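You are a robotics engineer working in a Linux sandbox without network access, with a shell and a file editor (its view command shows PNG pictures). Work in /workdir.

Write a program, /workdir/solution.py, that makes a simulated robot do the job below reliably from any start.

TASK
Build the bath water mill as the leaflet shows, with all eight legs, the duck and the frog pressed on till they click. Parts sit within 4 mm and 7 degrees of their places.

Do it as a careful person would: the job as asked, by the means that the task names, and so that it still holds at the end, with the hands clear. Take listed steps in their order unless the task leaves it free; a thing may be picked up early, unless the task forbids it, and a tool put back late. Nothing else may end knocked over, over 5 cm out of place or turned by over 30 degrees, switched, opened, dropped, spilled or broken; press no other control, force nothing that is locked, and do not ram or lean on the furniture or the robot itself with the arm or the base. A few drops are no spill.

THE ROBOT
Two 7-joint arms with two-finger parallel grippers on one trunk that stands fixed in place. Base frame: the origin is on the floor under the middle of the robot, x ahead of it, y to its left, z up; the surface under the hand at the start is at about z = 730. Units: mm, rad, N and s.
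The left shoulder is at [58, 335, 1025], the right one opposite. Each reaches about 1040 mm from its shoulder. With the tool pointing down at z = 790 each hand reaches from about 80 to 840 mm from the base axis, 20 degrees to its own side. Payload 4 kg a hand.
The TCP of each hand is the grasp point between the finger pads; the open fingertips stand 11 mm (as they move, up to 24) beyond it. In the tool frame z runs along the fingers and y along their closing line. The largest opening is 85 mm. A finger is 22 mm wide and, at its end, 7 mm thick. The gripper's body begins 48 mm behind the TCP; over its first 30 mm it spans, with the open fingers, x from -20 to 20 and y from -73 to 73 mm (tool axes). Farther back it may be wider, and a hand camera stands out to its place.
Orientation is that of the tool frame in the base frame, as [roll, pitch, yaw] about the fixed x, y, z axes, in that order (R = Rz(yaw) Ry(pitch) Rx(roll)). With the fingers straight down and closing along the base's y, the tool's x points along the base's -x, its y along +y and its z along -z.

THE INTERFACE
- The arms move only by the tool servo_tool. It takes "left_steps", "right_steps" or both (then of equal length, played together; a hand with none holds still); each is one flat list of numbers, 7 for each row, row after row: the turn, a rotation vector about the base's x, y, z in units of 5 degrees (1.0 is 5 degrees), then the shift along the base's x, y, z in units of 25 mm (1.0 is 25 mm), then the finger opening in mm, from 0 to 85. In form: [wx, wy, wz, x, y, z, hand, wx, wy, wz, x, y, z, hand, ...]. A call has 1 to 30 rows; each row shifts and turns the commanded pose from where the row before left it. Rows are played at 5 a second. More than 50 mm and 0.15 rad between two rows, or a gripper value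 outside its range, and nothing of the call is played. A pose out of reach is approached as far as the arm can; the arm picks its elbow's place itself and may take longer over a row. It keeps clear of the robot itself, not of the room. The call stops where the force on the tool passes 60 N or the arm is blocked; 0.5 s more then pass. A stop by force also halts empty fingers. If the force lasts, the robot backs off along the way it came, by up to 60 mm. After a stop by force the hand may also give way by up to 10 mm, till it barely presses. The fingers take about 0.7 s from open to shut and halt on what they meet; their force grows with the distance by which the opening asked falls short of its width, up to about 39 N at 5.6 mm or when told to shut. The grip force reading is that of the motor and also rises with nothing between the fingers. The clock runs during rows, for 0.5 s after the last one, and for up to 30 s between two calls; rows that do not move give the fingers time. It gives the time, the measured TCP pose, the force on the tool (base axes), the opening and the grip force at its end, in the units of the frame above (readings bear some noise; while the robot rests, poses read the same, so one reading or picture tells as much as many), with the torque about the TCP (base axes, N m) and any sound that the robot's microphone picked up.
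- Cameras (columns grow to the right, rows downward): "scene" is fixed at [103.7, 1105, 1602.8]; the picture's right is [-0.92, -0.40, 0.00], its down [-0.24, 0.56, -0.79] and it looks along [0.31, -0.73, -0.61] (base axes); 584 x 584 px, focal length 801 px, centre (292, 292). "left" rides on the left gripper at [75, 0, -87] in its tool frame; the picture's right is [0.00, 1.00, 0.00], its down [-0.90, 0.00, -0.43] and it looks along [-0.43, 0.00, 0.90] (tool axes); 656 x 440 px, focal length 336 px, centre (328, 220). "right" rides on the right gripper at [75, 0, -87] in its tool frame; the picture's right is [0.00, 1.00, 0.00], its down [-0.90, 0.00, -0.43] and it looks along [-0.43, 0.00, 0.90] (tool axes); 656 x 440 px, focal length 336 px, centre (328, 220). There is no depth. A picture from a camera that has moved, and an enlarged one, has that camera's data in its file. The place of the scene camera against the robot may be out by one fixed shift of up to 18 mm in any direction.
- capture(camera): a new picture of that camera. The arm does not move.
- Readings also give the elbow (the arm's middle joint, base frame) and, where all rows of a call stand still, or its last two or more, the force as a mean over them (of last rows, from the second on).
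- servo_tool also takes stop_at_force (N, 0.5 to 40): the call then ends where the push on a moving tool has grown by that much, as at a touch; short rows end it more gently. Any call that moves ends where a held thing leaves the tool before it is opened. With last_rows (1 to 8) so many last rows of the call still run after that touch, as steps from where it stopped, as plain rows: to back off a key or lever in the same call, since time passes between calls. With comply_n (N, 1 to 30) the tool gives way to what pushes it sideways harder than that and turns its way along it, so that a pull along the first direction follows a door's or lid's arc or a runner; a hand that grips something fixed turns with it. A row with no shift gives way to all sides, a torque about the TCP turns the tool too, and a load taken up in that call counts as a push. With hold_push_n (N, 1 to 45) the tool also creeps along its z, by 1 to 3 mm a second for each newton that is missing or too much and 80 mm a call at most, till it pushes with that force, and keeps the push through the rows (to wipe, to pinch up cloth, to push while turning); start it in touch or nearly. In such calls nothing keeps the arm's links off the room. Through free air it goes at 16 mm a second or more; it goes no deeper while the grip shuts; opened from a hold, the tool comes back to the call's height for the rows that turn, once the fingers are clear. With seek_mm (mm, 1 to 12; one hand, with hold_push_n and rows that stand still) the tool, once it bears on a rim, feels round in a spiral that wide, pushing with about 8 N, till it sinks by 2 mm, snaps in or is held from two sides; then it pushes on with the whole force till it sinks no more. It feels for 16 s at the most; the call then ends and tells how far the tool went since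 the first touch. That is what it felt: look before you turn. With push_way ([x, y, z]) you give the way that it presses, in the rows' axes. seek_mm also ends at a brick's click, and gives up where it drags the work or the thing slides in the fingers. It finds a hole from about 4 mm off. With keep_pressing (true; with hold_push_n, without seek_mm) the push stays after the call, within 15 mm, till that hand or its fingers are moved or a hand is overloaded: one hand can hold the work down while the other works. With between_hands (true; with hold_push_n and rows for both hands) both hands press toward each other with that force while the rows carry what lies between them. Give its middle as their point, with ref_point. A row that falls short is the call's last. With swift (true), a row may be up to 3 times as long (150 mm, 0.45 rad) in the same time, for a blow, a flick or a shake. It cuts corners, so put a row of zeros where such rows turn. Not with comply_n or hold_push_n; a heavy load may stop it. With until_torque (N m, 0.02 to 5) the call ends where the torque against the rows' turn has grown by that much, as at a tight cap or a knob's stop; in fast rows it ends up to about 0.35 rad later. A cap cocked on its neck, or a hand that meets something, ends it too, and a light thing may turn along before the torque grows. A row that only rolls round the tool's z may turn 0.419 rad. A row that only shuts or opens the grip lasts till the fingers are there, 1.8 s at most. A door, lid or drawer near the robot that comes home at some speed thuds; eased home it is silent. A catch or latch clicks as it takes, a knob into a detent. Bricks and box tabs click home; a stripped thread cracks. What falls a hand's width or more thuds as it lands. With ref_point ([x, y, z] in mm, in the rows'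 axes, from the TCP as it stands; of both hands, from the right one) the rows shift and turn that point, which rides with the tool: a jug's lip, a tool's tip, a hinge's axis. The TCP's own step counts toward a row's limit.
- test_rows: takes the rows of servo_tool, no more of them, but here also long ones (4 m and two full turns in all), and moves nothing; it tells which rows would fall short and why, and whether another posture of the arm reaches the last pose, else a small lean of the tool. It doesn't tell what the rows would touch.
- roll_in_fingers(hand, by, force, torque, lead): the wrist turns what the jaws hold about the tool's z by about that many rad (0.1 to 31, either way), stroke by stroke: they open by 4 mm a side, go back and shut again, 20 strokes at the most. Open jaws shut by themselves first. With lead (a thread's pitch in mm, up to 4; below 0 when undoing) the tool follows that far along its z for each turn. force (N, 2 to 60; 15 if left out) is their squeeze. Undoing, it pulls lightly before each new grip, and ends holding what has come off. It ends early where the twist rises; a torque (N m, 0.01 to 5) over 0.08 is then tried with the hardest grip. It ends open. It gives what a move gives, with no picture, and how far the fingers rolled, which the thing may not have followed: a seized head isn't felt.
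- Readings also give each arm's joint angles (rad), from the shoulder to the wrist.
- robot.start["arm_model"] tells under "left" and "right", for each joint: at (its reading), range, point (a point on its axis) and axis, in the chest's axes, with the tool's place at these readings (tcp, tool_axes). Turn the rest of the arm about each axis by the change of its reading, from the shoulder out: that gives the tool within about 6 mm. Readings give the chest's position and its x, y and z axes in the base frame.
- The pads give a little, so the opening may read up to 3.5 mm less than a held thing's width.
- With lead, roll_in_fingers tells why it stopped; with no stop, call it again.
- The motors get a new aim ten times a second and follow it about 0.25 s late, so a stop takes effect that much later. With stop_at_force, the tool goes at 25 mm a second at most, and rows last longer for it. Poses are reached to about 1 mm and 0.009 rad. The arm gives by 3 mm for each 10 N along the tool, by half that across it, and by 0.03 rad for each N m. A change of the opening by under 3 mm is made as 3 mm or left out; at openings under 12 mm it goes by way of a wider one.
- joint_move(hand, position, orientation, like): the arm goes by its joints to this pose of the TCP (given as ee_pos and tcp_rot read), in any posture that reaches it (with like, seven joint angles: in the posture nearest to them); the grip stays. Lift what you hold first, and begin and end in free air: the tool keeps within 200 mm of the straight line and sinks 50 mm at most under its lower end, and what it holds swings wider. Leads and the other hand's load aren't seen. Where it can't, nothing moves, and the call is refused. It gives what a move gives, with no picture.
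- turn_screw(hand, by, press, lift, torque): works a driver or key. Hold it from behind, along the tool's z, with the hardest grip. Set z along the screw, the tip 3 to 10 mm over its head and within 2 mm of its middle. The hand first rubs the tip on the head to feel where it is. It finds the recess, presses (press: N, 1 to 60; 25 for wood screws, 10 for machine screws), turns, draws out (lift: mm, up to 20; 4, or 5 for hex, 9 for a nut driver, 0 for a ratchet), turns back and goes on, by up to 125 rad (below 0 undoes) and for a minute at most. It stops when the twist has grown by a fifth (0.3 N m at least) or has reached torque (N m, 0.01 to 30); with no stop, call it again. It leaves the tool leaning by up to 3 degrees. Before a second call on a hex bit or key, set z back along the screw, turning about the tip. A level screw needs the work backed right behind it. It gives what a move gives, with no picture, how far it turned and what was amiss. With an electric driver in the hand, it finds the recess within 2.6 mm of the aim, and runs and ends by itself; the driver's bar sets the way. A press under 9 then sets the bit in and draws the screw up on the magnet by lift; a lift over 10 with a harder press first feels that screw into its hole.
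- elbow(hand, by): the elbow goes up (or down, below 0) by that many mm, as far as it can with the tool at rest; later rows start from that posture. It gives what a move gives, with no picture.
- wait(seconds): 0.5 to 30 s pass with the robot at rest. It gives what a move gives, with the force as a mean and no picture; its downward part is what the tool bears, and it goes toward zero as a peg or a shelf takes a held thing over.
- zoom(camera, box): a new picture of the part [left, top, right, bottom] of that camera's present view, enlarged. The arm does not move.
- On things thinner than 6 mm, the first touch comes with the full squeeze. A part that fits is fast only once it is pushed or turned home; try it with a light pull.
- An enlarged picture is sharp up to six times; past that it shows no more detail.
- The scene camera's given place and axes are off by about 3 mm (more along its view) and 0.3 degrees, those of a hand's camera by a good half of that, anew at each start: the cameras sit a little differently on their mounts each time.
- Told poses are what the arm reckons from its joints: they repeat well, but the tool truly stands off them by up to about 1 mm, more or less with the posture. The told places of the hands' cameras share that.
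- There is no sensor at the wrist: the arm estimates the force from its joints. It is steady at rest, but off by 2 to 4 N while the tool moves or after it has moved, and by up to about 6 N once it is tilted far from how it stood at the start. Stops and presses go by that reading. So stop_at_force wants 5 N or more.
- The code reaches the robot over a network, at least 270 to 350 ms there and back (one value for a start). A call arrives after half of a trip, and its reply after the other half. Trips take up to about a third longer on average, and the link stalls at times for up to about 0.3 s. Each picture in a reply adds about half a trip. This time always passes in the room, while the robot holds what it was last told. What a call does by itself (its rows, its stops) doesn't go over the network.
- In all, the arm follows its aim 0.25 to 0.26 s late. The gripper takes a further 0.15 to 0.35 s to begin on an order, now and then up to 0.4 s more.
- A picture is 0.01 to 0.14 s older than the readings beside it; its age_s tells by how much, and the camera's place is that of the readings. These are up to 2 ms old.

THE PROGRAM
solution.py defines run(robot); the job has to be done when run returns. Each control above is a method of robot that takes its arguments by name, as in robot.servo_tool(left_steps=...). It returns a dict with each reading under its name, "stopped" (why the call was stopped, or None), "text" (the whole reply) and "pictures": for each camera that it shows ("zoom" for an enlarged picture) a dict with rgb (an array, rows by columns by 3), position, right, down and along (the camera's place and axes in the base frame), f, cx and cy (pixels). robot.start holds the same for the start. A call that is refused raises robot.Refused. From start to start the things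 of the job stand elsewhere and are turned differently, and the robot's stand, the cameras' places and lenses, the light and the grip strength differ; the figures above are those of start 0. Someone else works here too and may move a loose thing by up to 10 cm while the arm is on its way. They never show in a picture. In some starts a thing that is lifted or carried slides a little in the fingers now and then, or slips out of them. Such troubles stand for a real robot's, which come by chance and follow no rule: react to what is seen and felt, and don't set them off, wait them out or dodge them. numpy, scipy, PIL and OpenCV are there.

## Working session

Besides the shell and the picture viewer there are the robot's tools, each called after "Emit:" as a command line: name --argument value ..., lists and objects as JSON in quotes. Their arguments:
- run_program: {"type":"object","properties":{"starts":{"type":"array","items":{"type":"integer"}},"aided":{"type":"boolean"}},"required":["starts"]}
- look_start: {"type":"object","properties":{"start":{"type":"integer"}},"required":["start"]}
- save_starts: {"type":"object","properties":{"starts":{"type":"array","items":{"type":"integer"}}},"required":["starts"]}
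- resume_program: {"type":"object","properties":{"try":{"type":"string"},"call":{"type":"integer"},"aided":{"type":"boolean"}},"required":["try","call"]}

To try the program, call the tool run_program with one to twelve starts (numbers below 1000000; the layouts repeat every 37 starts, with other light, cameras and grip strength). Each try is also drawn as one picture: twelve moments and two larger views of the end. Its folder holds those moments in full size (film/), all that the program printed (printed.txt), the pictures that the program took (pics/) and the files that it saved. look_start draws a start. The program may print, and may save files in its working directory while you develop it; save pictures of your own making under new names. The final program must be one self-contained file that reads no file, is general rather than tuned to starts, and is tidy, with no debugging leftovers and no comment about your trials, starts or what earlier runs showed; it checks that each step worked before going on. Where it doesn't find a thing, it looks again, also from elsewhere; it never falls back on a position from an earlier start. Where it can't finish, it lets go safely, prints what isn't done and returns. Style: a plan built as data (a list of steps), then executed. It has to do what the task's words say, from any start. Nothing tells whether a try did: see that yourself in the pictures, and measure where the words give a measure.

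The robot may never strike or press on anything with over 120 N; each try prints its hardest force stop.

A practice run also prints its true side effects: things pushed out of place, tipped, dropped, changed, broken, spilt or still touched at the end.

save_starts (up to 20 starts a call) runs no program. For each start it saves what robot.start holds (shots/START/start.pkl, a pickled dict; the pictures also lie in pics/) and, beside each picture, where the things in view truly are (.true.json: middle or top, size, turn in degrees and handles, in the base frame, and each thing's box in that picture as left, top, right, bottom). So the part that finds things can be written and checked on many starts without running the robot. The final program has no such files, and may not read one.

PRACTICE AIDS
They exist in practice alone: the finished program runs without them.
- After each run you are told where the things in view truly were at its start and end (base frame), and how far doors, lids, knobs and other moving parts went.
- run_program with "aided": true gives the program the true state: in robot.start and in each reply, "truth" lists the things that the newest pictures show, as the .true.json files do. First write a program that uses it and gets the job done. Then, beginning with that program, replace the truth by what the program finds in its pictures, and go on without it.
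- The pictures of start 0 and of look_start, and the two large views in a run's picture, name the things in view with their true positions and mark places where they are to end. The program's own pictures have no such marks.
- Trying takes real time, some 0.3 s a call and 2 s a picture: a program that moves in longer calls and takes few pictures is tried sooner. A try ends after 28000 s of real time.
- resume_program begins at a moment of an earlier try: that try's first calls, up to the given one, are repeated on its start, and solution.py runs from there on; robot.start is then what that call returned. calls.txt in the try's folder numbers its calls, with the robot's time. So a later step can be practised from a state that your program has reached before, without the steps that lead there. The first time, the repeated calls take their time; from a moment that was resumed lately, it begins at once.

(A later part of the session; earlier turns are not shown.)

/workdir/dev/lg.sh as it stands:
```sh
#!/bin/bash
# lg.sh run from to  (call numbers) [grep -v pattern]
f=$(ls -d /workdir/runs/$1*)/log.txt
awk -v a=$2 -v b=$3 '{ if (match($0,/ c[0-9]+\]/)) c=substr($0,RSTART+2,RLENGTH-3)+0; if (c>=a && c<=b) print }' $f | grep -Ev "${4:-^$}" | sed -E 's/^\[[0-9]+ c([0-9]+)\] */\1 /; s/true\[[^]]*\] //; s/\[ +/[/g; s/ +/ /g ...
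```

Emit:
run_program --starts '[0,1,3,14,19,20,21,22,23,24,25,26]' --aided true

```text
start 0: the program ran to its end; ended at 1623 s after 844 calls; force stops 0; side effects: none; picture: runs/016_start0/film.png
truly, at the start (base frame, mm): water mill base middle [593.0, 100.0, 744.0], turned -157.0 degrees; yellow notched beam middle [610.0, 370.0, 755.0], turned -90.0 degrees; yellow notched beam middle [681.0, 356.0, 755.0], turned -79.0 degrees; orange paddle wheel middle [612.0, -122.0, 774.0], turned -87.0 degrees; pink paddle wheel middle [617.0, -229.0, 774.0], turned -87.0 degrees; white mill deck middle [721.0, -200.0, 764.0], turned -87.0 degrees; blue mill hopper middle [433.0, -86.0, 751.0], turned 45.0 degrees; blue mill hopper middle [431.0, -197.0, 751.0], turned -64.0 degrees; red mill leg middle [437.0, 319.0, 744.0], turned 136.0 degrees; green mill leg middle [427.0, 527.0, 741.0], turned -47.0 degrees; red mill leg middle [571.0, 521.0, 742.0], turned -152.0 degrees; green mill leg middle [570.0, 327.0, 749.0], turned 167.0 degrees; red mill leg middle [485.0, 342.0, 768.0], turned -90.0 degrees; green mill leg middle [501.0, 413.0, 748.0], turned 171.0 degrees; red mill leg middle [407.0, 396.0, 741.0], turned 48.0 degrees; green mill leg middle [411.0, 351.0, 740.0], turned -141.0 degrees
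truly, at the end (base frame, mm): water mill base middle [593.0, 99.0, 744.0], turned -157.0 degrees; yellow notched beam middle [587.0, 114.0, 813.0], turned -157.0 degrees; yellow notched beam middle [616.0, 47.0, 814.0], turned 23.0 degrees; orange paddle wheel middle [641.0, 97.0, 812.0], turned -157.0 degrees; pink paddle wheel middle [562.0, 64.0, 812.0], turned -157.0 degrees; white mill deck middle [602.0, 81.0, 888.0], turned 23.0 degrees; blue mill hopper middle [548.0, 57.0, 887.0], turned -80.0 degrees; blue mill hopper middle [655.0, 103.0, 887.0], turned 78.0 degrees; red mill leg middle [500.0, 77.0, 777.0], turned -4.0 degrees; green mill leg middle [528.0, 10.0, 851.0], turned 164.0 degrees; red mill leg middle [675.0, 151.0, 777.0], turned 22.0 degrees; green mill leg middle [675.0, 151.0, 851.0], turned 95.0 degrees; red mill leg middle [703.0, 85.0, 777.0], turned 172.0 degrees; green mill leg middle [703.0, 84.0, 851.0], turned 95.0 degrees; red mill leg middle [528.0, 11.0, 777.0], turned 179.0 degrees; green mill leg middle [500.0, 77.0, 851.0], turned -76.0 degrees
17 done; The mill is built.   [1623 c844] END real 1116

start 1: the program ran to its end; ended at 1520 s after 855 calls; force stops 0; side effects: none; picture: runs/016_start1/film.png
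truly, at the start (base frame, mm): water mill base middle [550.0, -61.0, 744.0], turned 172.0 degrees; yellow notched beam middle [603.0, 259.0, 755.0], turned -94.0 degrees; yellow notched beam middle [668.0, 255.0, 755.0], turned -94.0 degrees; orange paddle wheel middle [600.0, -227.0, 774.0], turned -90.0 degrees; pink paddle wheel middle [600.0, -334.0, 774.0], turned -90.0 degrees; white mill deck middle [705.0, -310.0, 764.0], turned -90.0 degrees; blue mill hopper middle [425.0, -255.0, 756.0], turned 14.0 degrees; blue mill hopper middle [507.0, -311.0, 764.0], turned -5.0 degrees; red mill leg middle [457.0, 327.0, 748.0], turned -95.0 degrees; green mill leg middle [573.0, 311.0, 748.0], turned -5.0 degrees; red mill leg middle [515.0, 285.0, 748.0], turned -30.0 degrees; green mill leg middle [431.0, 292.0, 744.0], turned -70.0 degrees; red mill leg middle [492.0, 378.0, 748.0], turned 41.0 degrees; green mill leg middle [565.0, 418.0, 740.0], turned 166.0 degrees; red mill leg middle [457.0, 152.0, 748.0], turned -69.0 degrees; green mill leg middle [628.0, 116.0, 745.0], turned -28.0 degrees
truly, at the end (base frame, mm): water mill base middle [550.0, -62.0, 744.0], turned 173.0 degrees; yellow notched beam middle [543.0, -117.0, 813.0], turned -7.0 degrees; yellow notched beam middle [553.0, -46.0, 813.0], turned 173.0 degrees; orange paddle wheel middle [590.0, -86.0, 812.0], turned -7.0 degrees; pink paddle wheel middle [506.0, -76.0, 812.0], turned -8.0 degrees; white mill deck middle [548.0, -81.0, 888.0], turned -7.0 degrees; blue mill hopper middle [491.0, -74.0, 887.0], turned 54.0 degrees; blue mill hopper middle [607.0, -89.0, 887.0], turned 54.0 degrees; red mill leg middle [449.0, -105.0, 777.0], turned -82.0 degrees; green mill leg middle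 [459.0, -34.0, 851.0], turned 43.0 degrees; red mill leg middle [458.0, -34.0, 777.0], turned -159.0 degrees; green mill leg middle [638.0, -129.0, 851.0], turned 158.0 degrees; red mill leg middle [638.0, -129.0, 777.0], turned -165.0 degrees; green mill leg middle [449.0, -105.0, 851.0], turned 178.0 degrees; red mill leg middle [647.0, -58.0, 777.0], turned 143.0 degrees; green mill leg middle [647.0, -58.0, 851.0], turned -108.0 degrees
17 done; Step 8: the frog is not held fit for its seat. The mill is built.   [1520 c855] END real 1106

start 3: the program ran to its end; ended at 2342 s after 1192 calls; force stops 0; side effects: none; picture: runs/016_start3/film.png
truly, at the start (base frame, mm): water mill base middle [523.0, 73.0, 744.0], turned -88.0 degrees; yellow notched beam middle [510.0, 370.0, 755.0], turned -90.0 degrees; yellow notched beam middle [580.0, 436.0, 755.0], turned -75.0 degrees; orange paddle wheel middle [520.0, -134.0, 774.0], turned -89.0 degrees; pink paddle wheel middle [522.0, -241.0, 774.0], turned -89.0 degrees; white mill deck middle [627.0, -214.0, 764.0], turned -89.0 degrees; blue mill hopper middle [341.0, -102.0, 756.0], turned -29.0 degrees; blue mill hopper middle [426.0, -175.0, 764.0], turned 170.0 degrees; red mill leg middle [468.0, 387.0, 748.0], turned 108.0 degrees; green mill leg middle [459.0, 447.0, 748.0], turned -9.0 degrees; red mill leg middle [514.0, 569.0, 741.0], turned 71.0 degrees; green mill leg middle [361.0, 491.0, 748.0], turned 30.0 degrees; red mill leg middle [479.0, 559.0, 741.0], turned 52.0 degrees; green mill leg middle [407.0, 403.0, 749.0], turned 174.0 degrees; red mill leg middle [439.0, 254.0, 748.0], turned 27.0 degrees; green mill leg middle [355.0, 253.0, 748.0], turned 80.0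 degrees
truly, at the end (base frame, mm): water mill base middle [538.0, 72.0, 744.0], turned -92.0 degrees; yellow notched beam middle [521.0, 72.0, 813.0], turned -92.0 degrees; yellow notched beam middle [593.0, 69.0, 813.0], turned 88.0 degrees; orange paddle wheel middle [558.0, 113.0, 812.0], turned -92.0 degrees; pink paddle wheel middle [557.0, 28.0, 812.0], turned 88.0 degrees; white mill deck middle [558.0, 71.0, 888.0], turned -92.0 degrees; blue mill hopper middle [556.0, 14.0, 887.0], turned 95.0 degrees; blue mill hopper middle [560.0, 129.0, 887.0], turned 138.0 degrees; red mill leg middle [525.0, 167.0, 777.0], turned 85.0 degrees; green mill leg middle [518.0, -23.0, 851.0], turned -163.0 degrees; red mill leg middle [518.0, -23.0, 777.0], turned -173.0 degrees; green mill leg middle [597.0, 164.0, 851.0], turned 78.0 degrees; green mill leg middle [525.0, 167.0, 851.0], turned -34.0 degrees; red mill leg middle [590.0, -25.0, 777.0], turned -84.0 degrees; green mill leg middle [590.0, -25.0, 851.0], turned -174.0 degrees; yellow duck figure middle [558.0, 71.0, 920.0], turned -94.0 degrees
17 done; Step 5: the green leg does not go onto its seat. Step 8: the frog slipped out. Step 8: the duck slipped out. Step 8: the duck is not where it was. The mill is built.   [2342 c1192] END real 1635

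start 14: the program ran to its end; ended at 450 s after 277 calls; force stops 0; side effects: wm low0 is still touched; picture: runs/016_start14/film.png
truly, at the start (base frame, mm): water mill base middle [545.0, 91.0, 744.0], turned -16.0 degrees; yellow notched beam middle [560.0, 370.0, 755.0], turned -90.0 degrees; yellow notched beam middle [610.0, 347.0, 755.0], turned -98.0 degrees; orange paddle wheel middle [556.0, -124.0, 774.0], turned -91.0 degrees; pink paddle wheel middle [555.0, -231.0, 774.0], turned -91.0 degrees; white mill deck middle [660.0, -208.0, 764.0], turned -91.0 degrees; blue mill hopper middle [433.0, -115.0, 766.0], turned -91.0 degrees; blue mill hopper middle [399.0, -207.0, 764.0], turned 76.0 degrees; red mill leg middle [511.0, 520.0, 740.0], turned 173.0 degrees; green mill leg middle [590.0, 519.0, 740.0], turned 45.0 degrees; red mill leg middle [393.0, 478.0, 746.0], turned 109.0 degrees; green mill leg middle [512.0, 394.0, 749.0], turned -54.0 degrees; red mill leg middle [463.0, 326.0, 749.0], turned -28.0 degrees; green mill leg middle [437.0, 421.0, 749.0], turned 47.0 degrees; red mill leg middle [363.0, 333.0, 740.0], turned 87.0 degrees; green mill leg middle [501.0, 196.0, 740.0], turned 86.0 degrees
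truly, at the end (base frame, mm): water mill base middle [545.0, 91.0, 744.0], turned -16.0 degrees; yellow notched beam middle [560.0, 370.0, 755.0], turned -90.0 degrees; yellow notched beam middle [610.0, 347.0, 755.0], turned -98.0 degrees; orange paddle wheel middle [556.0, -124.0, 774.0], turned -91.0 degrees; pink paddle wheel middle [555.0, -231.0, 774.0], turned -91.0 degrees; white mill deck middle [660.0, -208.0, 764.0], turned -91.0 degrees; blue mill hopper middle [433.0, -115.0, 766.0], turned -91.0 degrees; blue mill hopper middle [399.0, -207.0, 764.0], turned 76.0 degrees; red mill leg middle [447.0, 101.0, 1001.0], turned -134.0 degrees; green mill leg middle [590.0, 519.0, 740.0], turned 45.0 degrees; red mill leg middle [652.0, 119.0, 777.0], turned 23.0 degrees; green mill leg middle [513.0, 394.0, 749.0], turned -54.0 degrees; red mill leg middle [469.0, 171.0, 777.0], turned -57.0 degrees; green mill leg middle [437.0, 421.0, 749.0], turned 47.0 degrees; red mill leg middle [632.0, 50.0, 777.0], turned -151.0 degrees; green mill leg middle [501.0, 196.0, 740.0], turned 85.0 degrees
3 done; Step 2: the left hand fell short. Step 2: no free way for the left hand. Step 2: no free way for the left hand. Step 2: no free way for the left hand. Step 2: no free way for the left hand. Step 2: no free way for the left hand. Step 2: no free way for the left hand. Step 2: no free way for the left [449 c277] END real 465

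start 19: the program ran to its end; ended at 1501 s after 829 calls; force stops 0; side effects: none; picture: runs/016_start19/film.png
truly, at the start (base frame, mm): water mill base middle [548.0, 112.0, 744.0], turned 7.0 degrees; yellow notched beam middle [610.0, 420.0, 755.0], turned -90.0 degrees; yellow notched beam middle [675.0, 420.0, 755.0], turned -90.0 degrees; orange paddle wheel middle [600.0, -77.0, 774.0], turned -90.0 degrees; pink paddle wheel middle [600.0, -184.0, 774.0], turned -90.0 degrees; white mill deck middle [705.0, -160.0, 764.0], turned -90.0 degrees; blue mill hopper middle [451.0, -41.0, 764.0], turned -108.0 degrees; blue mill hopper middle [443.0, -179.0, 764.0], turned 97.0 degrees; red mill leg middle [526.0, 375.0, 749.0], turned -156.0 degrees; green mill leg middle [537.0, 414.0, 748.0], turned -102.0 degrees; red mill leg middle [467.0, 492.0, 748.0], turned -152.0 degrees; green mill leg middle [566.0, 543.0, 748.0], turned -163.0 degrees; red mill leg middle [460.0, 561.0, 745.0], turned 159.0 degrees; green mill leg middle [511.0, 539.0, 748.0], turned -138.0 degrees; red mill leg middle [531.0, 284.0, 746.0], turned -136.0 degrees; green mill leg middle [643.0, 274.0, 740.0], turned -163.0 degrees
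truly, at the end (base frame, mm): water mill base middle [549.0, 112.0, 744.0], turned 7.0 degrees; yellow notched beam middle [542.0, 167.0, 813.0], turned 7.0 degrees; yellow notched beam middle [551.0, 96.0, 813.0], turned 7.0 degrees; orange paddle wheel middle [504.0, 127.0, 812.0], turned -173.0 degrees; pink paddle wheel middle [589.0, 137.0, 812.0], turned -173.0 degrees; white mill deck middle [547.0, 131.0, 888.0], turned 7.0 degrees; blue mill hopper middle [604.0, 139.0, 887.0], turned -116.0 degrees; blue mill hopper middle [490.0, 124.0, 887.0], turned -121.0 degrees; red mill leg middle [636.0, 179.0, 777.0], turned 55.0 degrees; green mill leg middle [457.0, 84.0, 851.0], turned 2.0 degrees; red mill leg middle [457.0, 84.0, 777.0], turned 57.0 degrees; green mill leg middle [645.0, 108.0, 851.0], turned -163.0 degrees; red mill leg middle [447.0, 155.0, 777.0], turned 122.0 degrees; green mill leg middle [636.0, 180.0, 851.0], turned 96.0 degrees; red mill leg middle [645.0, 108.0, 777.0], turned -145.0 degrees; green mill leg middle [448.0, 155.0, 851.0], turned 71.0 degrees
17 done; The mill is built.   [1501 c829] END real 1188

start 20: the program ran to its end; ended at 4859 s after 2044 calls; force stops 0; side effects: wm beam1 on the floor; wm high1 on the floor; picture: runs/016_start20/film.png
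truly, at the start (base frame, mm): water mill base middle [438.0, 35.0, 744.0], turned 95.0 degrees; yellow notched beam middle [510.0, 320.0, 755.0], turned -90.0 degrees; yellow notched beam middle [575.0, 320.0, 755.0], turned -90.0 degrees; orange paddle wheel middle [517.0, -180.0, 774.0], turned -87.0 degrees; pink paddle wheel middle [523.0, -287.0, 774.0], turned -87.0 degrees; white mill deck middle [626.0, -257.0, 764.0], turned -87.0 degrees; blue mill hopper middle [420.0, -190.0, 764.0], turned -162.0 degrees; blue mill hopper middle [373.0, -297.0, 764.0], turned -97.0 degrees; red mill leg middle [364.0, 439.0, 748.0], turned -91.0 degrees; green mill leg middle [560.0, 469.0, 740.0], turned 158.0 degrees; red mill leg middle [385.0, 348.0, 768.0], turned -90.0 degrees; green mill leg middle [427.0, 366.0, 749.0], turned -40.0 degrees; red mill leg middle [339.0, 318.0, 746.0], turned 111.0 degrees; green mill leg middle [452.0, 442.0, 748.0], turned 67.0 degrees; red mill leg middle [319.0, 265.0, 740.0], turned 123.0 degrees; green mill leg middle [365.0, 219.0, 748.0], turned 60.0 degrees
truly, at the end (base frame, mm): water mill base middle [439.0, 34.0, 744.0], turned 95.0 degrees; yellow notched beam middle [383.0, 29.0, 814.0], turned 95.0 degrees; yellow notched beam middle [446.0, 227.0, 33.0], turned -160.0 degrees; orange paddle wheel middle [450.0, -11.0, 784.0], turned -68.0 degrees; pink paddle wheel middle [419.0, 93.0, 784.0], turned -14.0 degrees; white mill deck middle [626.0, -257.0, 764.0], turned -87.0 degrees; blue mill hopper middle [420.0, -190.0, 764.0], turned -162.0 degrees; blue mill hopper middle [373.0, -297.0, 764.0], turned -97.0 degrees; red mill leg middle [375.0, 124.0, 777.0], turned 49.0 degrees; red mill leg middle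 [464.0, -59.0, 777.0], turned 169.0 degrees; green mill leg middle [373.0, 160.0, 11.0], turned -160.0 degrees; red mill leg middle [446.0, 130.0, 777.0], turned -24.0 degrees; green mill leg middle [374.0, 124.0, 851.0], turned 141.0 degrees; red mill leg middle [392.0, -66.0, 777.0], turned 150.0 degrees; green mill leg middle [392.0, -65.0, 851.0], turned -139.0 degrees; mill wheel board middle [516.0, -263.0, 743.0], turned -87.0 degrees
12 done; Step 2: the red leg slipped out. Step 2: the red leg is not where it was. Step 4: the pink wheel slipped out. Step 5: the green leg is not where it was. Step 5: the right hand fell short. Step 5: the right hand fell short. Step 5: the green leg is not where it was. Step 4: the pink wheel is not wher [4859 c2044] END real 2673

start 21: the program ran to its end; ended at 2216 s after 1117 calls; force stops 0; side effects: none; picture: runs/016_start21/film.png
truly, at the start (base frame, mm): water mill base middle [430.0, 100.0, 744.0], turned -5.0 degrees; yellow notched beam middle [499.0, 381.0, 755.0], turned -86.0 degrees; yellow notched beam middle [567.0, 334.0, 755.0], turned 87.0 degrees; orange paddle wheel middle [493.0, -121.0, 774.0], turned -88.0 degrees; pink paddle wheel middle [497.0, -228.0, 774.0], turned -88.0 degrees; white mill deck middle [601.0, -199.0, 764.0], turned -88.0 degrees; blue mill hopper middle [410.0, -142.0, 755.0], turned 50.0 degrees; blue mill hopper middle [373.0, -209.0, 766.0], turned -88.0 degrees; red mill leg middle [304.0, 569.0, 741.0], turned 131.0 degrees; green mill leg middle [438.0, 437.0, 748.0], turned 61.0 degrees; red mill leg middle [446.0, 370.0, 748.0], turned -87.0 degrees; green mill leg middle [410.0, 521.0, 740.0], turned 94.0 degrees; red mill leg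 middle [354.0, 353.0, 748.0], turned 35.0 degrees; green mill leg middle [431.0, 348.0, 768.0], turned -85.0 degrees; red mill leg middle [337.0, 294.0, 746.0], turned 113.0 degrees; green mill leg middle [432.0, 256.0, 748.0], turned 37.0 degrees
truly, at the end (base frame, mm): water mill base middle [430.0, 100.0, 744.0], turned -5.0 degrees; yellow notched beam middle [429.0, 84.0, 813.0], turned 175.0 degrees; yellow notched beam middle [436.0, 156.0, 813.0], turned 175.0 degrees; orange paddle wheel middle [390.0, 123.0, 812.0], turned 175.0 degrees; pink paddle wheel middle [475.0, 116.0, 812.0], turned 175.0 degrees; white mill deck middle [433.0, 120.0, 888.0], turned 175.0 degrees; blue mill hopper middle [376.0, 125.0, 887.0], turned -147.0 degrees; blue mill hopper middle [492.0, 114.0, 887.0], turned -56.0 degrees; red mill leg middle [334.0, 93.0, 777.0], turned 53.0 degrees; green mill leg middle [341.0, 165.0, 851.0], turned 71.0 degrees; red mill leg middle [523.0, 75.0, 777.0], turned -10.0 degrees; green mill leg middle [524.0, 75.0, 851.0], turned 29.0 degrees; red mill leg middle [341.0, 165.0, 777.0], turned -105.0 degrees; green mill leg middle [530.0, 147.0, 851.0], turned 170.0 degrees; green mill leg middle [334.0, 93.0, 851.0], turned -86.0 degrees; yellow duck figure middle [433.0, 120.0, 920.0], turned -6.0 degrees
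17 done; Step 3: the green leg has moved. Step 3: the green leg is not where it was. Step 8: no free way for the left hand. Step 8: no free way for the left hand. Step 8: no free way for the left hand. Step 8: no free way for the left hand. Step 8: no free way for the left hand. Step 8: no free way for the l   [2216 c1117] END real 1581

start 22: the program ran to its end; ended at 1598 s after 896 calls; force stops 0; side effects: none; picture: runs/016_start22/film.png
truly, at the start (base frame, mm): water mill base middle [526.0, 96.0, 744.0], turned -154.0 degrees; yellow notched beam middle [510.0, 370.0, 755.0], turned -90.0 degrees; yellow notched beam middle [575.0, 370.0, 755.0], turned -90.0 degrees; orange paddle wheel middle [500.0, -127.0, 774.0], turned -90.0 degrees; pink paddle wheel middle [500.0, -234.0, 774.0], turned -90.0 degrees; white mill deck middle [605.0, -210.0, 764.0], turned -90.0 degrees; blue mill hopper middle [387.0, -80.0, 764.0], turned 7.0 degrees; blue mill hopper middle [341.0, -237.0, 764.0], turned -55.0 degrees; red mill leg middle [483.0, 512.0, 740.0], turned -2.0 degrees; green mill leg middle [539.0, 510.0, 745.0], turned 149.0 degrees; red mill leg middle [367.0, 426.0, 748.0], turned 137.0 degrees; green mill leg middle [365.0, 472.0, 749.0], turned -21.0 degrees; red mill leg middle [417.0, 483.0, 749.0], turned -81.0 degrees; green mill leg middle [478.0, 344.0, 748.0], turned -9.0 degrees; red mill leg middle [318.0, 386.0, 740.0], turned 110.0 degrees; green mill leg middle [342.0, 243.0, 740.0], turned -174.0 degrees
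truly, at the end (base frame, mm): water mill base middle [526.0, 96.0, 744.0], turned -154.0 degrees; yellow notched beam middle [519.0, 111.0, 813.0], turned 26.0 degrees; yellow notched beam middle [551.0, 46.0, 813.0], turned -154.0 degrees; orange paddle wheel middle [574.0, 98.0, 812.0], turned 26.0 degrees; pink paddle wheel middle [496.0, 61.0, 812.0], turned 26.0 degrees; white mill deck middle [535.0, 80.0, 888.0], turned 26.0 degrees; blue mill hopper middle [587.0, 106.0, 887.0], turned -51.0 degrees; blue mill hopper middle [483.0, 55.0, 887.0], turned 164.0 degrees; red mill leg middle [434.0, 68.0, 777.0], turned 60.0 degrees; green mill leg middle [604.0, 153.0, 851.0], turned 68.0 degrees; red mill leg middle [466.0, 4.0, 777.0], turned 96.0 degrees; green mill leg middle [466.0, 4.0, 851.0], turned -59.0 degrees; red mill leg middle [636.0, 89.0, 777.0], turned 101.0 degrees; green mill leg middle [636.0, 88.0, 851.0], turned 87.0 degrees; red mill leg middle [604.0, 153.0, 777.0], turned -85.0 degrees; green mill leg middle [434.0, 69.0, 851.0], turned 89.0 degrees
17 done; The mill is built.   [1598 c896] END real 1214

start 23: the program ran to its end; ended at 1494 s after 851 calls; force stops 0; side effects: none; picture: runs/016_start23/film.png
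truly, at the start (base frame, mm): water mill base middle [460.0, -25.0, 744.0], turned -82.0 degrees; yellow notched beam middle [560.0, 270.0, 755.0], turned -90.0 degrees; yellow notched beam middle [625.0, 270.0, 755.0], turned -90.0 degrees; orange paddle wheel middle [553.0, -228.0, 774.0], turned -88.0 degrees; pink paddle wheel middle [556.0, -335.0, 774.0], turned -88.0 degrees; white mill deck middle [661.0, -307.0, 764.0], turned -88.0 degrees; blue mill hopper middle [430.0, -225.0, 766.0], turned -88.0 degrees; blue mill hopper middle [433.0, -315.0, 766.0], turned -88.0 degrees; red mill leg middle [510.0, 417.0, 740.0], turned 17.0 degrees; green mill leg middle [504.0, 264.0, 748.0], turned 101.0 degrees; red mill leg middle [401.0, 422.0, 741.0], turned 124.0 degrees; green mill leg middle [419.0, 218.0, 748.0], turned 81.0 degrees; red mill leg middle [516.0, 217.0, 749.0], turned 35.0 degrees; green mill leg middle [348.0, 262.0, 740.0], turned -131.0 degrees; red mill leg middle [340.0, 326.0, 740.0], turned 37.0 degrees; green mill leg middle [523.0, 134.0, 746.0], turned -38.0 degrees
truly, at the end (base frame, mm): water mill base middle [460.0, -25.0, 744.0], turned -82.0 degrees; yellow notched beam middle [444.0, -27.0, 813.0], turned 98.0 degrees; yellow notched beam middle [516.0, -17.0, 813.0], turned -82.0 degrees; orange paddle wheel middle [475.0, 20.0, 812.0], turned -82.0 degrees; pink paddle wheel middle [487.0, -64.0, 812.0], turned -82.0 degrees; white mill deck middle [480.0, -22.0, 888.0], turned 98.0 degrees; blue mill hopper middle [488.0, -79.0, 887.0], turned 89.0 degrees; blue mill hopper middle [472.0, 35.0, 887.0], turned 133.0 degrees; red mill leg middle [431.0, 67.0, 777.0], turned 78.0 degrees; green mill leg middle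 [431.0, 67.0, 851.0], turned -28.0 degrees; red mill leg middle [502.0, 77.0, 777.0], turned -38.0 degrees; green mill leg middle [458.0, -121.0, 851.0], turned 170.0 degrees; red mill leg middle [458.0, -121.0, 777.0], turned -174.0 degrees; green mill leg middle [503.0, 77.0, 851.0], turned 107.0 degrees; red mill leg middle [529.0, -111.0, 777.0], turned 52.0 degrees; green mill leg middle [529.0, -111.0, 851.0], turned 155.0 degrees
17 done; Step 5: the green leg has moved. Step 5: the green leg is not where it was. The mill is built.   [1494 c851] END real 1193

start 24: the program ran to its end; ended at 3096 s after 1400 calls; force stops 0; side effects: none; picture: runs/016_start24/film.png
truly, at the start (base frame, mm): water mill base middle [555.0, -81.0, 744.0], turned -4.0 degrees; yellow notched beam middle [560.0, 220.0, 755.0], turned -90.0 degrees; yellow notched beam middle [625.0, 220.0, 755.0], turned -90.0 degrees; orange paddle wheel middle [532.0, -286.0, 774.0], turned -81.0 degrees; pink paddle wheel middle [548.0, -391.0, 774.0], turned -81.0 degrees; white mill deck middle [648.0, -352.0, 764.0], turned -81.0 degrees; blue mill hopper middle [396.0, -240.0, 756.0], turned -73.0 degrees; blue mill hopper middle [468.0, -363.0, 755.0], turned 172.0 degrees; red mill leg middle [385.0, 314.0, 740.0], turned 174.0 degrees; green mill leg middle [621.0, 376.0, 740.0], turned 137.0 degrees; red mill leg middle [474.0, 366.0, 740.0], turned -1.0 degrees; green mill leg middle [490.0, 248.0, 768.0], turned -90.0 degrees; red mill leg middle [506.0, 210.0, 748.0], turned 14.0 degrees; green mill leg middle [380.0, 243.0, 740.0], turned -2.0 degrees; red mill leg middle [380.0, 34.0, 741.0], turned -145.0 degrees; green mill leg middle [461.0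, 45.0, 741.0], turned 31.0 degrees
truly, at the end (base frame, mm): water mill base middle [555.0, -82.0, 744.0], turned -4.0 degrees; yellow notched beam middle [555.0, -98.0, 814.0], turned 176.0 degrees; yellow notched beam middle [560.0, -25.0, 814.0], turned -4.0 degrees; orange paddle wheel middle [514.0, -58.0, 812.0], turned -4.0 degrees; pink paddle wheel middle [600.0, -65.0, 812.0], turned 176.0 degrees; white mill deck middle [648.0, -352.0, 764.0], turned -81.0 degrees; blue mill hopper middle [396.0, -240.0, 756.0], turned -73.0 degrees; blue mill hopper middle [468.0, -363.0, 755.0], turned 172.0 degrees; red mill leg middle [459.0, -90.0, 777.0], turned 101.0 degrees; green mill leg middle [649.0, -105.0, 851.0], turned 126.0 degrees; red mill leg middle [465.0, -19.0, 777.0], turned 75.0 degrees; green mill leg middle [599.0, -124.0, 757.0], turned 127.0 degrees; red mill leg middle [649.0, -105.0, 777.0], turned -155.0 degrees; green mill leg middle [655.0, -32.0, 851.0], turned -44.0 degrees; red mill leg middle [654.0, -33.0, 777.0], turned 47.0 degrees; green mill leg middle [465.0, -18.0, 851.0], turned -17.0 degrees
11 done; Step 5: the green leg is not where it was. Step 5: no way to take a green leg. Step 5: no way to take a green leg. Step 5: no way to take a green leg. Step 5: no way to take a green leg. Step 5: no way to take a green leg. Step 5: no way to take a green leg. Step 5: no way to take a green leg. Step  [3096 c1400] END real 1908

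start 25: the program ran to its end; ended at 2573 s after 1047 calls; force stops 0; side effects: none; picture: runs/016_start25/film.png
truly, at the start (base frame, mm): water mill base middle [572.0, 8.0, 744.0], turned 166.0 degrees; yellow notched beam middle [617.0, 269.0, 755.0], turned -91.0 degrees; yellow notched beam middle [660.0, 321.0, 755.0], turned 85.0 degrees; orange paddle wheel middle [615.0, -237.0, 774.0], turned -94.0 degrees; pink paddle wheel middle [561.0, -333.0, 774.0], turned 85.0 degrees; white mill deck middle [735.0, -310.0, 764.0], turned -90.0 degrees; blue mill hopper middle [488.0, -144.0, 747.0], turned -44.0 degrees; blue mill hopper middle [456.0, -310.0, 764.0], turned -155.0 degrees; red mill leg middle [554.0, 380.0, 748.0], turned 38.0 degrees; green mill leg middle [567.0, 425.0, 740.0], turned 114.0 degrees; red mill leg middle [467.0, 318.0, 748.0], turned -161.0 degrees; green mill leg middle [569.0, 328.0, 748.0], turned 62.0 degrees; red mill leg middle [493.0, 419.0, 743.0], turned 176.0 degrees; green mill leg middle [606.0, 417.0, 740.0], turned -54.0 degrees; red mill leg middle [523.0, 108.0, 740.0], turned -104.0 degrees; green mill leg middle [434.0, 227.0, 740.0], turned -80.0 degrees
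truly, at the end (base frame, mm): water mill base middle [572.0, 7.0, 744.0], turned 167.0 degrees; yellow notched beam middle [405.0, 502.0, 740.0], turned 65.0 degrees; yellow notched beam middle [576.0, 23.0, 814.0], turned -13.0 degrees; orange paddle wheel middle [615.0, -237.0, 774.0], turned -94.0 degrees; pink paddle wheel middle [561.0, -333.0, 774.0], turned 85.0 degrees; white mill deck middle [735.0, -310.0, 764.0], turned -90.0 degrees; blue mill hopper middle [450.0, -131.0, 756.0], turned 140.0 degrees; blue mill hopper middle [456.0, -310.0, 764.0], turned -155.0 degrees; red mill leg middle [652.0, -69.0, 777.0], turned -133.0 degrees; green mill leg middle [567.0, 425.0, 740.0], turned 114.0 degrees; red mill leg middle [483.0, 45.0, 777.0], turned 42.0 degrees; green mill leg middle [569.0, 331.0, 748.0], turned 61.0 degrees; red mill leg middle [668.0, 1.0, 777.0], turned 80.0 degrees; green mill leg middle [607.0, 418.0, 740.0], turned -55.0 degrees; red mill leg middle [467.0, -25.0, 777.0], turned -89.0 degrees; green mill leg middle [618.0, 540.0, 741.0], turned -180.0 degrees
5 done; Step 2: the hopper slipped out. Step 3: the beam slipped out. Step 3: the beam is not where it was. Step 3: the beam is not where it was. Step 3: the beam is not where it was. Step 3: the beam is not where it was. Step 3: the beam is not where it was. Step 3: the beam is not where it was. Step 3: th [2573 c1047] END real 1614

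start 26: the program ran to its end; ended at 1646 s after 909 calls; force stops 0; side effects: none; picture: runs/016_start26/film.png
truly, at the start (base frame, mm): water mill base middle [649.0, -66.0, 744.0], turned -160.0 degrees; yellow notched beam middle [629.0, 297.0, 755.0], turned 90.0 degrees; yellow notched beam middle [725.0, 220.0, 755.0], turned -90.0 degrees; orange paddle wheel middle [650.0, -277.0, 774.0], turned -90.0 degrees; pink paddle wheel middle [650.0, -384.0, 774.0], turned -90.0 degrees; white mill deck middle [816.0, -415.0, 760.0], turned -86.0 degrees; blue mill hopper middle [496.0, -289.0, 764.0], turned 33.0 degrees; blue mill hopper middle [555.0, -379.0, 764.0], turned -84.0 degrees; red mill leg middle [481.0, 265.0, 742.0], turned -63.0 degrees; green mill leg middle [535.0, 192.0, 768.0], turned 101.0 degrees; red mill leg middle [535.0, 366.0, 740.0], turned -25.0 degrees; green mill leg middle [579.0, 169.0, 748.0], turned -44.0 degrees; red mill leg middle [534.0, 326.0, 749.0], turned 70.0 degrees; green mill leg middle [616.0, 151.0, 748.0], turned -88.0 degrees; red mill leg middle [471.0, 77.0, 740.0], turned 77.0 degrees; green mill leg middle [619.0, 104.0, 748.0], turned 34.0 degrees
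truly, at the end (base frame, mm): water mill base middle [562.0, -91.0, 744.0], turned -159.0 degrees; yellow notched beam middle [557.0, -76.0, 813.0], turned -159.0 degrees; yellow notched beam middle [582.0, -144.0, 813.0], turned 21.0 degrees; orange paddle wheel middle [609.0, -96.0, 812.0], turned -160.0 degrees; pink paddle wheel middle [529.0, -126.0, 812.0], turned -160.0 degrees; white mill deck middle [569.0, -109.0, 888.0], turned 21.0 degrees; blue mill hopper middle [515.0, -131.0, 887.0], turned -49.0 degrees; blue mill hopper middle [624.0, -89.0, 887.0], turned 29.0 degrees; red mill leg middle [671.0, -110.0, 777.0], turned -104.0 degrees; green mill leg middle [671.0, -110.0, 851.0], turned -27.0 degrees; red mill leg middle [467.0, -109.0, 777.0], turned 65.0 degrees; green mill leg middle [468.0, -109.0, 851.0], turned 59.0 degrees; red mill leg middle [493.0, -177.0, 777.0], turned 76.0 degrees; green mill leg middle [493.0, -177.0, 851.0], turned 177.0 degrees; red mill leg middle [645.0, -42.0, 777.0], turned 53.0 degrees; green mill leg middle [645.0, -42.0, 851.0], turned 93.0 degrees
17 done; Step 2: the mill is not where it was. The mill is built.  duck yaw err 0.0 z 920.0 [1646 c909] END real 1286
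```

```bash
cd /workdir; W=230 dev/lg.sh 016_start14 170 280 'watch|measure|check' | awk '!s[$0]++' | head -40; sed -n '/^21[0-9]\|^22[0-9]/p' runs/016_start14/calls.txt | cut -c1-150 | head -20
```

```text
171 let go at [480.4 158.2 794.3] F [0.9 -2.4 1.9] part [-95.1 56 15.3]
179 DONE red leg local [-95.3 56.5 15.7] err [1 1.5] todo 14 cpu 51 real 370
188 inspect-refine red leg 0.89/249 mv=[-0.9 -0.7 -1.4] turn=3 z=[-0.99, 0.11, -0.02] d=[-0.5 -1.2 0.3] tilt=90 yaw=173.0
188 MOVE red leg: left red leg at [510.5 518.8 740.3] z-0.0 cost 3.6 w21 gap 4.5 tilt 36 lean 55 rest None
192 confirm 0.96/128 mv=[-0.3 0.6 -0 ] rot=[0.3 0.1 -0.3] d=[-0.8 -0.6 0.2] tilt=90 yaw=173.0
198 shut 20.9 F [0 -0.9 0.3]
203 REFUSED left joint_move it found no way there; nothing moved [-1.14, 0.47, -0.57, 2.19, 2.0, -0.19, -1.25] [-0.71, 0.71, -0.99, 2.08, 1.31, 0.74, -0.19] [488.9 521.3 891.2] [512 380 842]
204 REFUSED left joint_move it found no way there; nothing moved [-1.14, 0.47, -0.57, 2.19, 2.0, -0.19, -1.25] [-1.1, 0.74, -1.13, 2.15, 1.37, 0.56, -0.39] [488.9 521.3 891.2] [502 441 858]
205 REFUSED left joint_move it found no way there; nothing moved [-1.14, 0.47, -0.57, 2.19, 2.0, -0.19, -1.25] [-1.3, 0.75, -1.2, 2.18, 1.39, 0.46, -0.5] [488.9 521.3 891.2] [493 471 873]
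206 REFUSED left joint_move it found no way there; nothing moved [-1.14, 0.47, -0.57, 2.19, 2.0, -0.19, -1.25] [-1.4, 0.76, -1.23, 2.2, 1.41, 0.42, -0.55] [488.9 521.3 891.2] [488 486 883]
208 REFUSED left joint_move it found no way there; nothing moved [-0.92, 0.42, -0.44, 2.22, 2.1, -0.17, -1.34] [-1.3, 0.75, -1.2, 2.18, 1.39, 0.46, -0.5] [488.3 486.1 883.3] [493 471 873]
210 REFUSED left joint_move it found no way there; nothing moved [-0.73, 0.41, -0.29, 2.2, 2.22, -0.19, -1.42] [-1.1, 0.74, -1.13, 2.15, 1.37, 0.56, -0.39] [493 470.9 873.4] [502 441 858]
211 REFUSED left joint_move it found no way there; nothing moved [-0.73, 0.41, -0.29, 2.2, 2.22, -0.19, -1.42] [-1.2, 0.74, -1.16, 2.17, 1.38, 0.51, -0.44] [493 470.9 873.4] [498 456 865]
213 REFUSED left joint_move it found no way there; nothing moved [-0.56, 0.42, -0.18, 2.19, 2.3, -0.18, -1.47] [-1.1, 0.74, -1.13, 2.15, 1.37, 0.56, -0.39] [497.6 455.7 864 ] [502 441 858]
215 REFUSED left joint_move it found no way there; nothing moved [-0.35, 0.42, -0.01, 2.17, 2.42, -0.21, -1.56] [-0.71, 0.71, -0.99, 2.08, 1.31, 0.74, -0.19] [501.4 441.3 857.7] [512 380 842]
216 REFUSED left joint_move it found no way there; nothing moved [-0.35, 0.42, -0.01, 2.17, 2.42, -0.21, -1.56] [-0.91, 0.73, -1.06, 2.12, 1.34, 0.65, -0.29] [501.4 441.3 857.7] [508 410 847]
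217 REFUSED left joint_move it found no way there; nothing moved [-0.35, 0.42, -0.01, 2.17, 2.42, -0.21, -1.56] [-1.01, 0.73, -1.09, 2.13, 1.35, 0.6, -0.34] [501.4 441.3 857.7] [505 425 852]
219 REFUSED left joint_move it found no way there; nothing moved [-0.18, 0.43, 0.12, 2.16, 2.5, -0.22, -1.62] [-0.91, 0.73, -1.06, 2.12, 1.34, 0.65, -0.29] [505.8 425.3 852.3] [508 410 847]
221 REFUSED left joint_move it found no way there; nothing moved [-0.02, 0.45, 0.22, 2.16, 2.58, -0.22, -1.66] [-0.71, 0.71, -0.99, 2.08, 1.31, 0.74, -0.19] [506.7 410.2 846.3] [512 380 842]
222 REFUSED left joint_move it found no way there; nothing moved [-0.02, 0.45, 0.22, 2.16, 2.58, -0.22, -1.66] [-0.81, 0.72, -1.03, 2.1, 1.33, 0.7, -0.24] [506.7 410.2 846.3] [510 395 844]
224 REFUSED left joint_move it found no way there; nothing moved [0.15, 0.47, 0.35, 2.13, 2.66, -0.26, -1.71] [-0.71, 0.71, -0.99, 2.08, 1.31, 0.74, -0.19] [509.9 394.6 843.3] [512 380 842]
226 REFUSED left joint_move it found no way there; nothing moved [0.3, 0.49, 0.46, 2.12, 2.73, -0.27, -1.75] [0.08, 0.67, -0.72, 1.95, 1.21, 1.12, 0.21] [512.7 379.7 843 ] [506 243 873]
227 REFUSED left joint_move it found no way there; nothing moved [0.3, 0.49, 0.46, 2.12, 2.73, -0.27, -1.75] [-0.32, 0.69, -0.86, 2.02, 1.26, 0.93, 0.01] [512.7 379.7 843 ] [514 315 848]
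228 REFUSED left joint_move it found no way there; nothing moved [0.3, 0.49, 0.46, 2.12, 2.73, -0.27, -1.75] [-0.51, 0.7, -0.92, 2.05, 1.29, 0.84, -0.09] [512.7 379.7 843 ] [514 348 842]
229 REFUSED left joint_move it found no way there; nothing moved [0.3, 0.49, 0.46, 2.12, 2.73, -0.27, -1.75] [-0.61, 0.71, -0.96, 2.07, 1.3, 0.79, -0.14] [512.7 379.7 843 ] [513 364 841]
231 REFUSED left joint_move it found no way there; nothing moved [0.48, 0.53, 0.6, 2.11, 2.7, -0.31, -1.68] [-0.51, 0.7, -0.92, 2.05, 1.29, 0.84, -0.09] [512 363.8 840.8] [514 348 842]
233 REFUSED left joint_move it found no way there; nothing moved [0.61, 0.56, 0.7, 2.09, 2.71, -0.34, -1.65] [-0.32, 0.69, -0.86, 2.02, 1.26, 0.93, 0.01] [515 348.7 841.7] [514 315 848]
234 REFUSED left joint_move it found no way there; nothing moved [0.61, 0.56, 0.7, 2.09, 2.71, -0.34, -1.65] [-0.42, 0.7, -0.89, 2.04, 1.27, 0.88, -0.04] [515 348.7 841.7] [514 332 844]
236 REFUSED left joint_move it found no way there; nothing moved [0.76, 0.6, 0.8, 2.08, 2.71, -0.37, -1.62] [-0.32, 0.69, -0.86, 2.02, 1.26, 0.93, 0.01] [514.6 331.5 844.7] [514 315 848]
238 REFUSED left joint_move it found no way there; nothing moved [0.89, 0.65, 0.91, 2.07, 2.7, -0.41, -1.57] [0.08, 0.67, -0.72, 1.95, 1.21, 1.12, 0.21] [513.8 314.2 847.5] [506 243 873]
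239 REFUSED left joint_move it found no way there; nothing moved [0.89, 0.65, 0.91, 2.07, 2.7, -0.41, -1.57] [-0.12, 0.68, -0.79, 1.99, 1.23, 1.02, 0.11] [513.8 314.2 847.5] [512 280 858]
240 REFUSED left joint_move it found no way there; nothing moved [0.89, 0.65, 0.91, 2.07, 2.7, -0.41, -1.57] [-0.22, 0.68, -0.82, 2.0, 1.25, 0.98, 0.06] [513.8 314.2 847.5] [514 298 852]
242 REFUSED left joint_move it found no way there; nothing moved [1.01, 0.7, 0.99, 2.04, 2.71, -0.46, -1.55] [-0.12, 0.68, -0.79, 1.99, 1.23, 1.02, 0.11] [513.9 297.5 852.1] [512 280 858]
244 REFUSED left joint_move it found no way there; nothing moved [1.12, 0.75, 1.07, 2.03, 2.7, -0.49, -1.5] [0.08, 0.67, -0.72, 1.95, 1.21, 1.12, 0.21] [512 281 858.1] [506 243 873]
245 REFUSED left joint_move it found no way there; nothing moved [1.12, 0.75, 1.07, 2.03, 2.7, -0.49, -1.5] [-0.02, 0.67, -0.75, 1.97, 1.22, 1.07, 0.16] [512 281 858.1] [510 262 865]
247 REFUSED left joint_move it found no way there; nothing moved [1.23, 0.8, 1.14, 2.02, 2.69, -0.53, -1.46] [0.08, 0.67, -0.72, 1.95, 1.21, 1.12, 0.21] [509.6 261.4 864.6] [506 243 873]
249 REFUSED left joint_move it found no way there; nothing moved [1.32, 0.85, 1.23, 2.0, 2.67, -0.59, -1.38] [0.86, 0.62, -0.45, 1.82, 1.1, 1.49, 0.62] [506.8 243.6 873.7] [428 87 969]
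250 REFUSED left joint_move it found no way there; nothing moved [1.32, 0.85, 1.23, 2.0, 2.67, -0.59, -1.38] [0.47, 0.64, -0.58, 1.89, 1.15, 1.3, 0.42] [506.8 243.6 873.7] [480 165 915]
251 REFUSED left joint_move it found no way there; nothing moved [1.32, 0.85, 1.23, 2.0, 2.67, -0.59, -1.38] [0.27, 0.65, -0.65, 1.92, 1.18, 1.21, 0.31] [506.8 243.6 873.7] [496 205 893]
252 REFUSED left joint_move it found no way there; nothing moved [1.32, 0.85, 1.23, 2.0, 2.67, -0.59, -1.38] [0.17, 0.66, -0.68, 1.94, 1.19, 1.16, 0.26] [506.8 243.6 873.7] [502 224 882]
210 400.3 s servo_tool
211 402.8 s servo_tool
212 404.3 s servo_tool
213 406.1 s servo_tool
214 407.7 s servo_tool
215 409.8 s servo_tool
216 411.4 s servo_tool
217 413.3 s servo_tool
218 414.9 s servo_tool
219 417.5 s servo_tool
220 419.0 s servo_tool
221 420.9 s servo_tool
222 422.4 s servo_tool
223 425.6 s servo_tool
224 428.1 s servo_tool
225 430.5 s servo_tool
226 432.6 s servo_tool
227 437.8 s servo_tool
228 438.8 s servo_tool
229 440.2 s servo_tool
```

```bash
cd /workdir && grep -n -B6 -A3 "no free way" runs/016_start21/log.txt | cut -c1-190 | grep -v "watch\|check" | head -60; grep -h "truthlook\|TRUTH" runs/016_start{0,1,19,22}/log.txt
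```

```text
358-[1923 c975] DONE frog local [-49.9 -52.1  15.4] err [1.1 3.9] todo 1 cpu 153 real 1408
359-[1954 c985]    inspect-refine duck 0.88/356 mv=[ 0.8 -2.  -1.1] turn=1 z=[-0.96, -0.25, 0.1] 
360-[1954 c985] MOVE duck: left duck at [ 334.9 -304.8  753.8] z0.1 cost 7.8 w44 gap 10.0 tilt 35 lean 50 rest ([640.0, 220.0, 730.0], 1.0)
361:Step 8: no free way for the left hand.
362-[1968 c992]    inspect-refine duck 0.88/356 mv=[0. 0. 0.] turn=0 z=[-0.96, -0.25, 0.1] 
363-[1968 c992] MOVE duck: left duck at [ 334.9 -304.7  753.8] z0.1 cost 7.8 w44 gap 10.0 tilt 35 lean 50 rest ([640.0, 220.0, 730.0], 1.0)
364:Step 8: no free way for the left hand.
365-[1983 c999]    inspect-refine duck 0.88/354 mv=[ 0.  -0.1  0.2] turn=0 z=[-0.96, -0.25, 0.1] 
366-[1983 c999] MOVE duck: left duck at [ 334.9 -304.8  754. ] z0.1 cost 7.8 w44 gap 10.0 tilt 35 lean 50 rest ([640.0, 220.0, 730.0], 1.0)
367:Step 8: no free way for the left hand.
368-[1997 c1006]    inspect-refine duck 0.88/352 mv=[ 0.   0.1 -0.3] turn=0 z=[-0.96, -0.25, 0.1] 
369-[1997 c1006] MOVE duck: left duck at [ 335.  -304.7  753.7] z0.1 cost 7.9 w44 gap 10.0 tilt 35 lean 50 rest ([640.0, 220.0, 730.0], 1.0)
370:Step 8: no free way for the left hand.
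371-[2011 c1013]    inspect-refine duck 0.87/358 mv=[-0.1 -0.   0.4] turn=0 z=[-0.96, -0.25, 0.1] 
372-[2011 c1013] MOVE duck: left duck at [ 334.8 -304.7  754.2] z0.1 cost 7.9 w44 gap 10.0 tilt 35 lean 50 rest ([640.0, 220.0, 730.0], 1.0)
373:Step 8: no free way for the left hand.
374-[2026 c1020]    inspect-refine duck 0.87/358 mv=[-0.  -0.   0.1] turn=0 z=[-0.96, -0.25, 0.1] 
375-[2026 c1020] MOVE duck: left duck at [ 334.8 -304.7  754.3] z0.1 cost 7.9 w44 gap 10.0 tilt 35 lean 50 rest ([640.0, 220.0, 730.0], 1.0)
376:Step 8: no free way for the left hand.
377-[2041 c1027]    inspect-refine duck 0.86/353 mv=[-0.1 -0.  -0.5] turn=0 z=[-0.96, -0.25, 0.1] 
378-[2041 c1027] MOVE duck: left duck at [ 334.7 -304.7  753.8] z0.1 cost 8.1 w42 gap 10.0 tilt 26 lean 60 rest ([640.0, 220.0, 730.0], 1.0)
379-[2051 c1030]    confirm 0.88/159 mv=[ 0.6 -0.1  0.1] rot=[ 0.1  0.2 -0.1] 
[1570 c822] truthlook 9 9.0 16
[1582 c827] truthlook 8 9.0 16
[1602 c832] truthlook 11 9.0 16
[1606 c835] truthlook 10 9.0 16
[1610 c838] truthlook 11 9.0 16
[1615 c841] truthlook 9 9.0 16
[1615 c841] TRUTH 
[1478 c834] truthlook 12 11.0 16
[1490 c838] truthlook 11 9.0 16
[1494 c841] truthlook 12 11.0 16
[1500 c845] truthlook 6 9.0 16
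[1505 c848] truthlook 11 9.0 16
[1510 c851] truthlook 6 9.0 16
[1510 c851] TRUTH 
[1465 c810] truthlook 11 9.0 16
[1470 c813] truthlook 12 11.0 16
[1475 c816] truthlook 12 11.0 16
[1479 c819] truthlook 11 9.0 16
[1483 c822] truthlook 10 9.0 16
[1488 c825] truthlook 3 9.0 16
[1488 c825] TRUTH 
[1548 c875] truthlook 9 9.0 16
[1561 c879] truthlook 10 9.0 16
[1572 c884] truthlook 11 9.0 16
[1577 c888] truthlook 11 9.0 16
[1581 c891] truthlook 8 9.0 16
[1586 c894] truthlook 7 9.0 16
[1586 c894] TRUTH 
```

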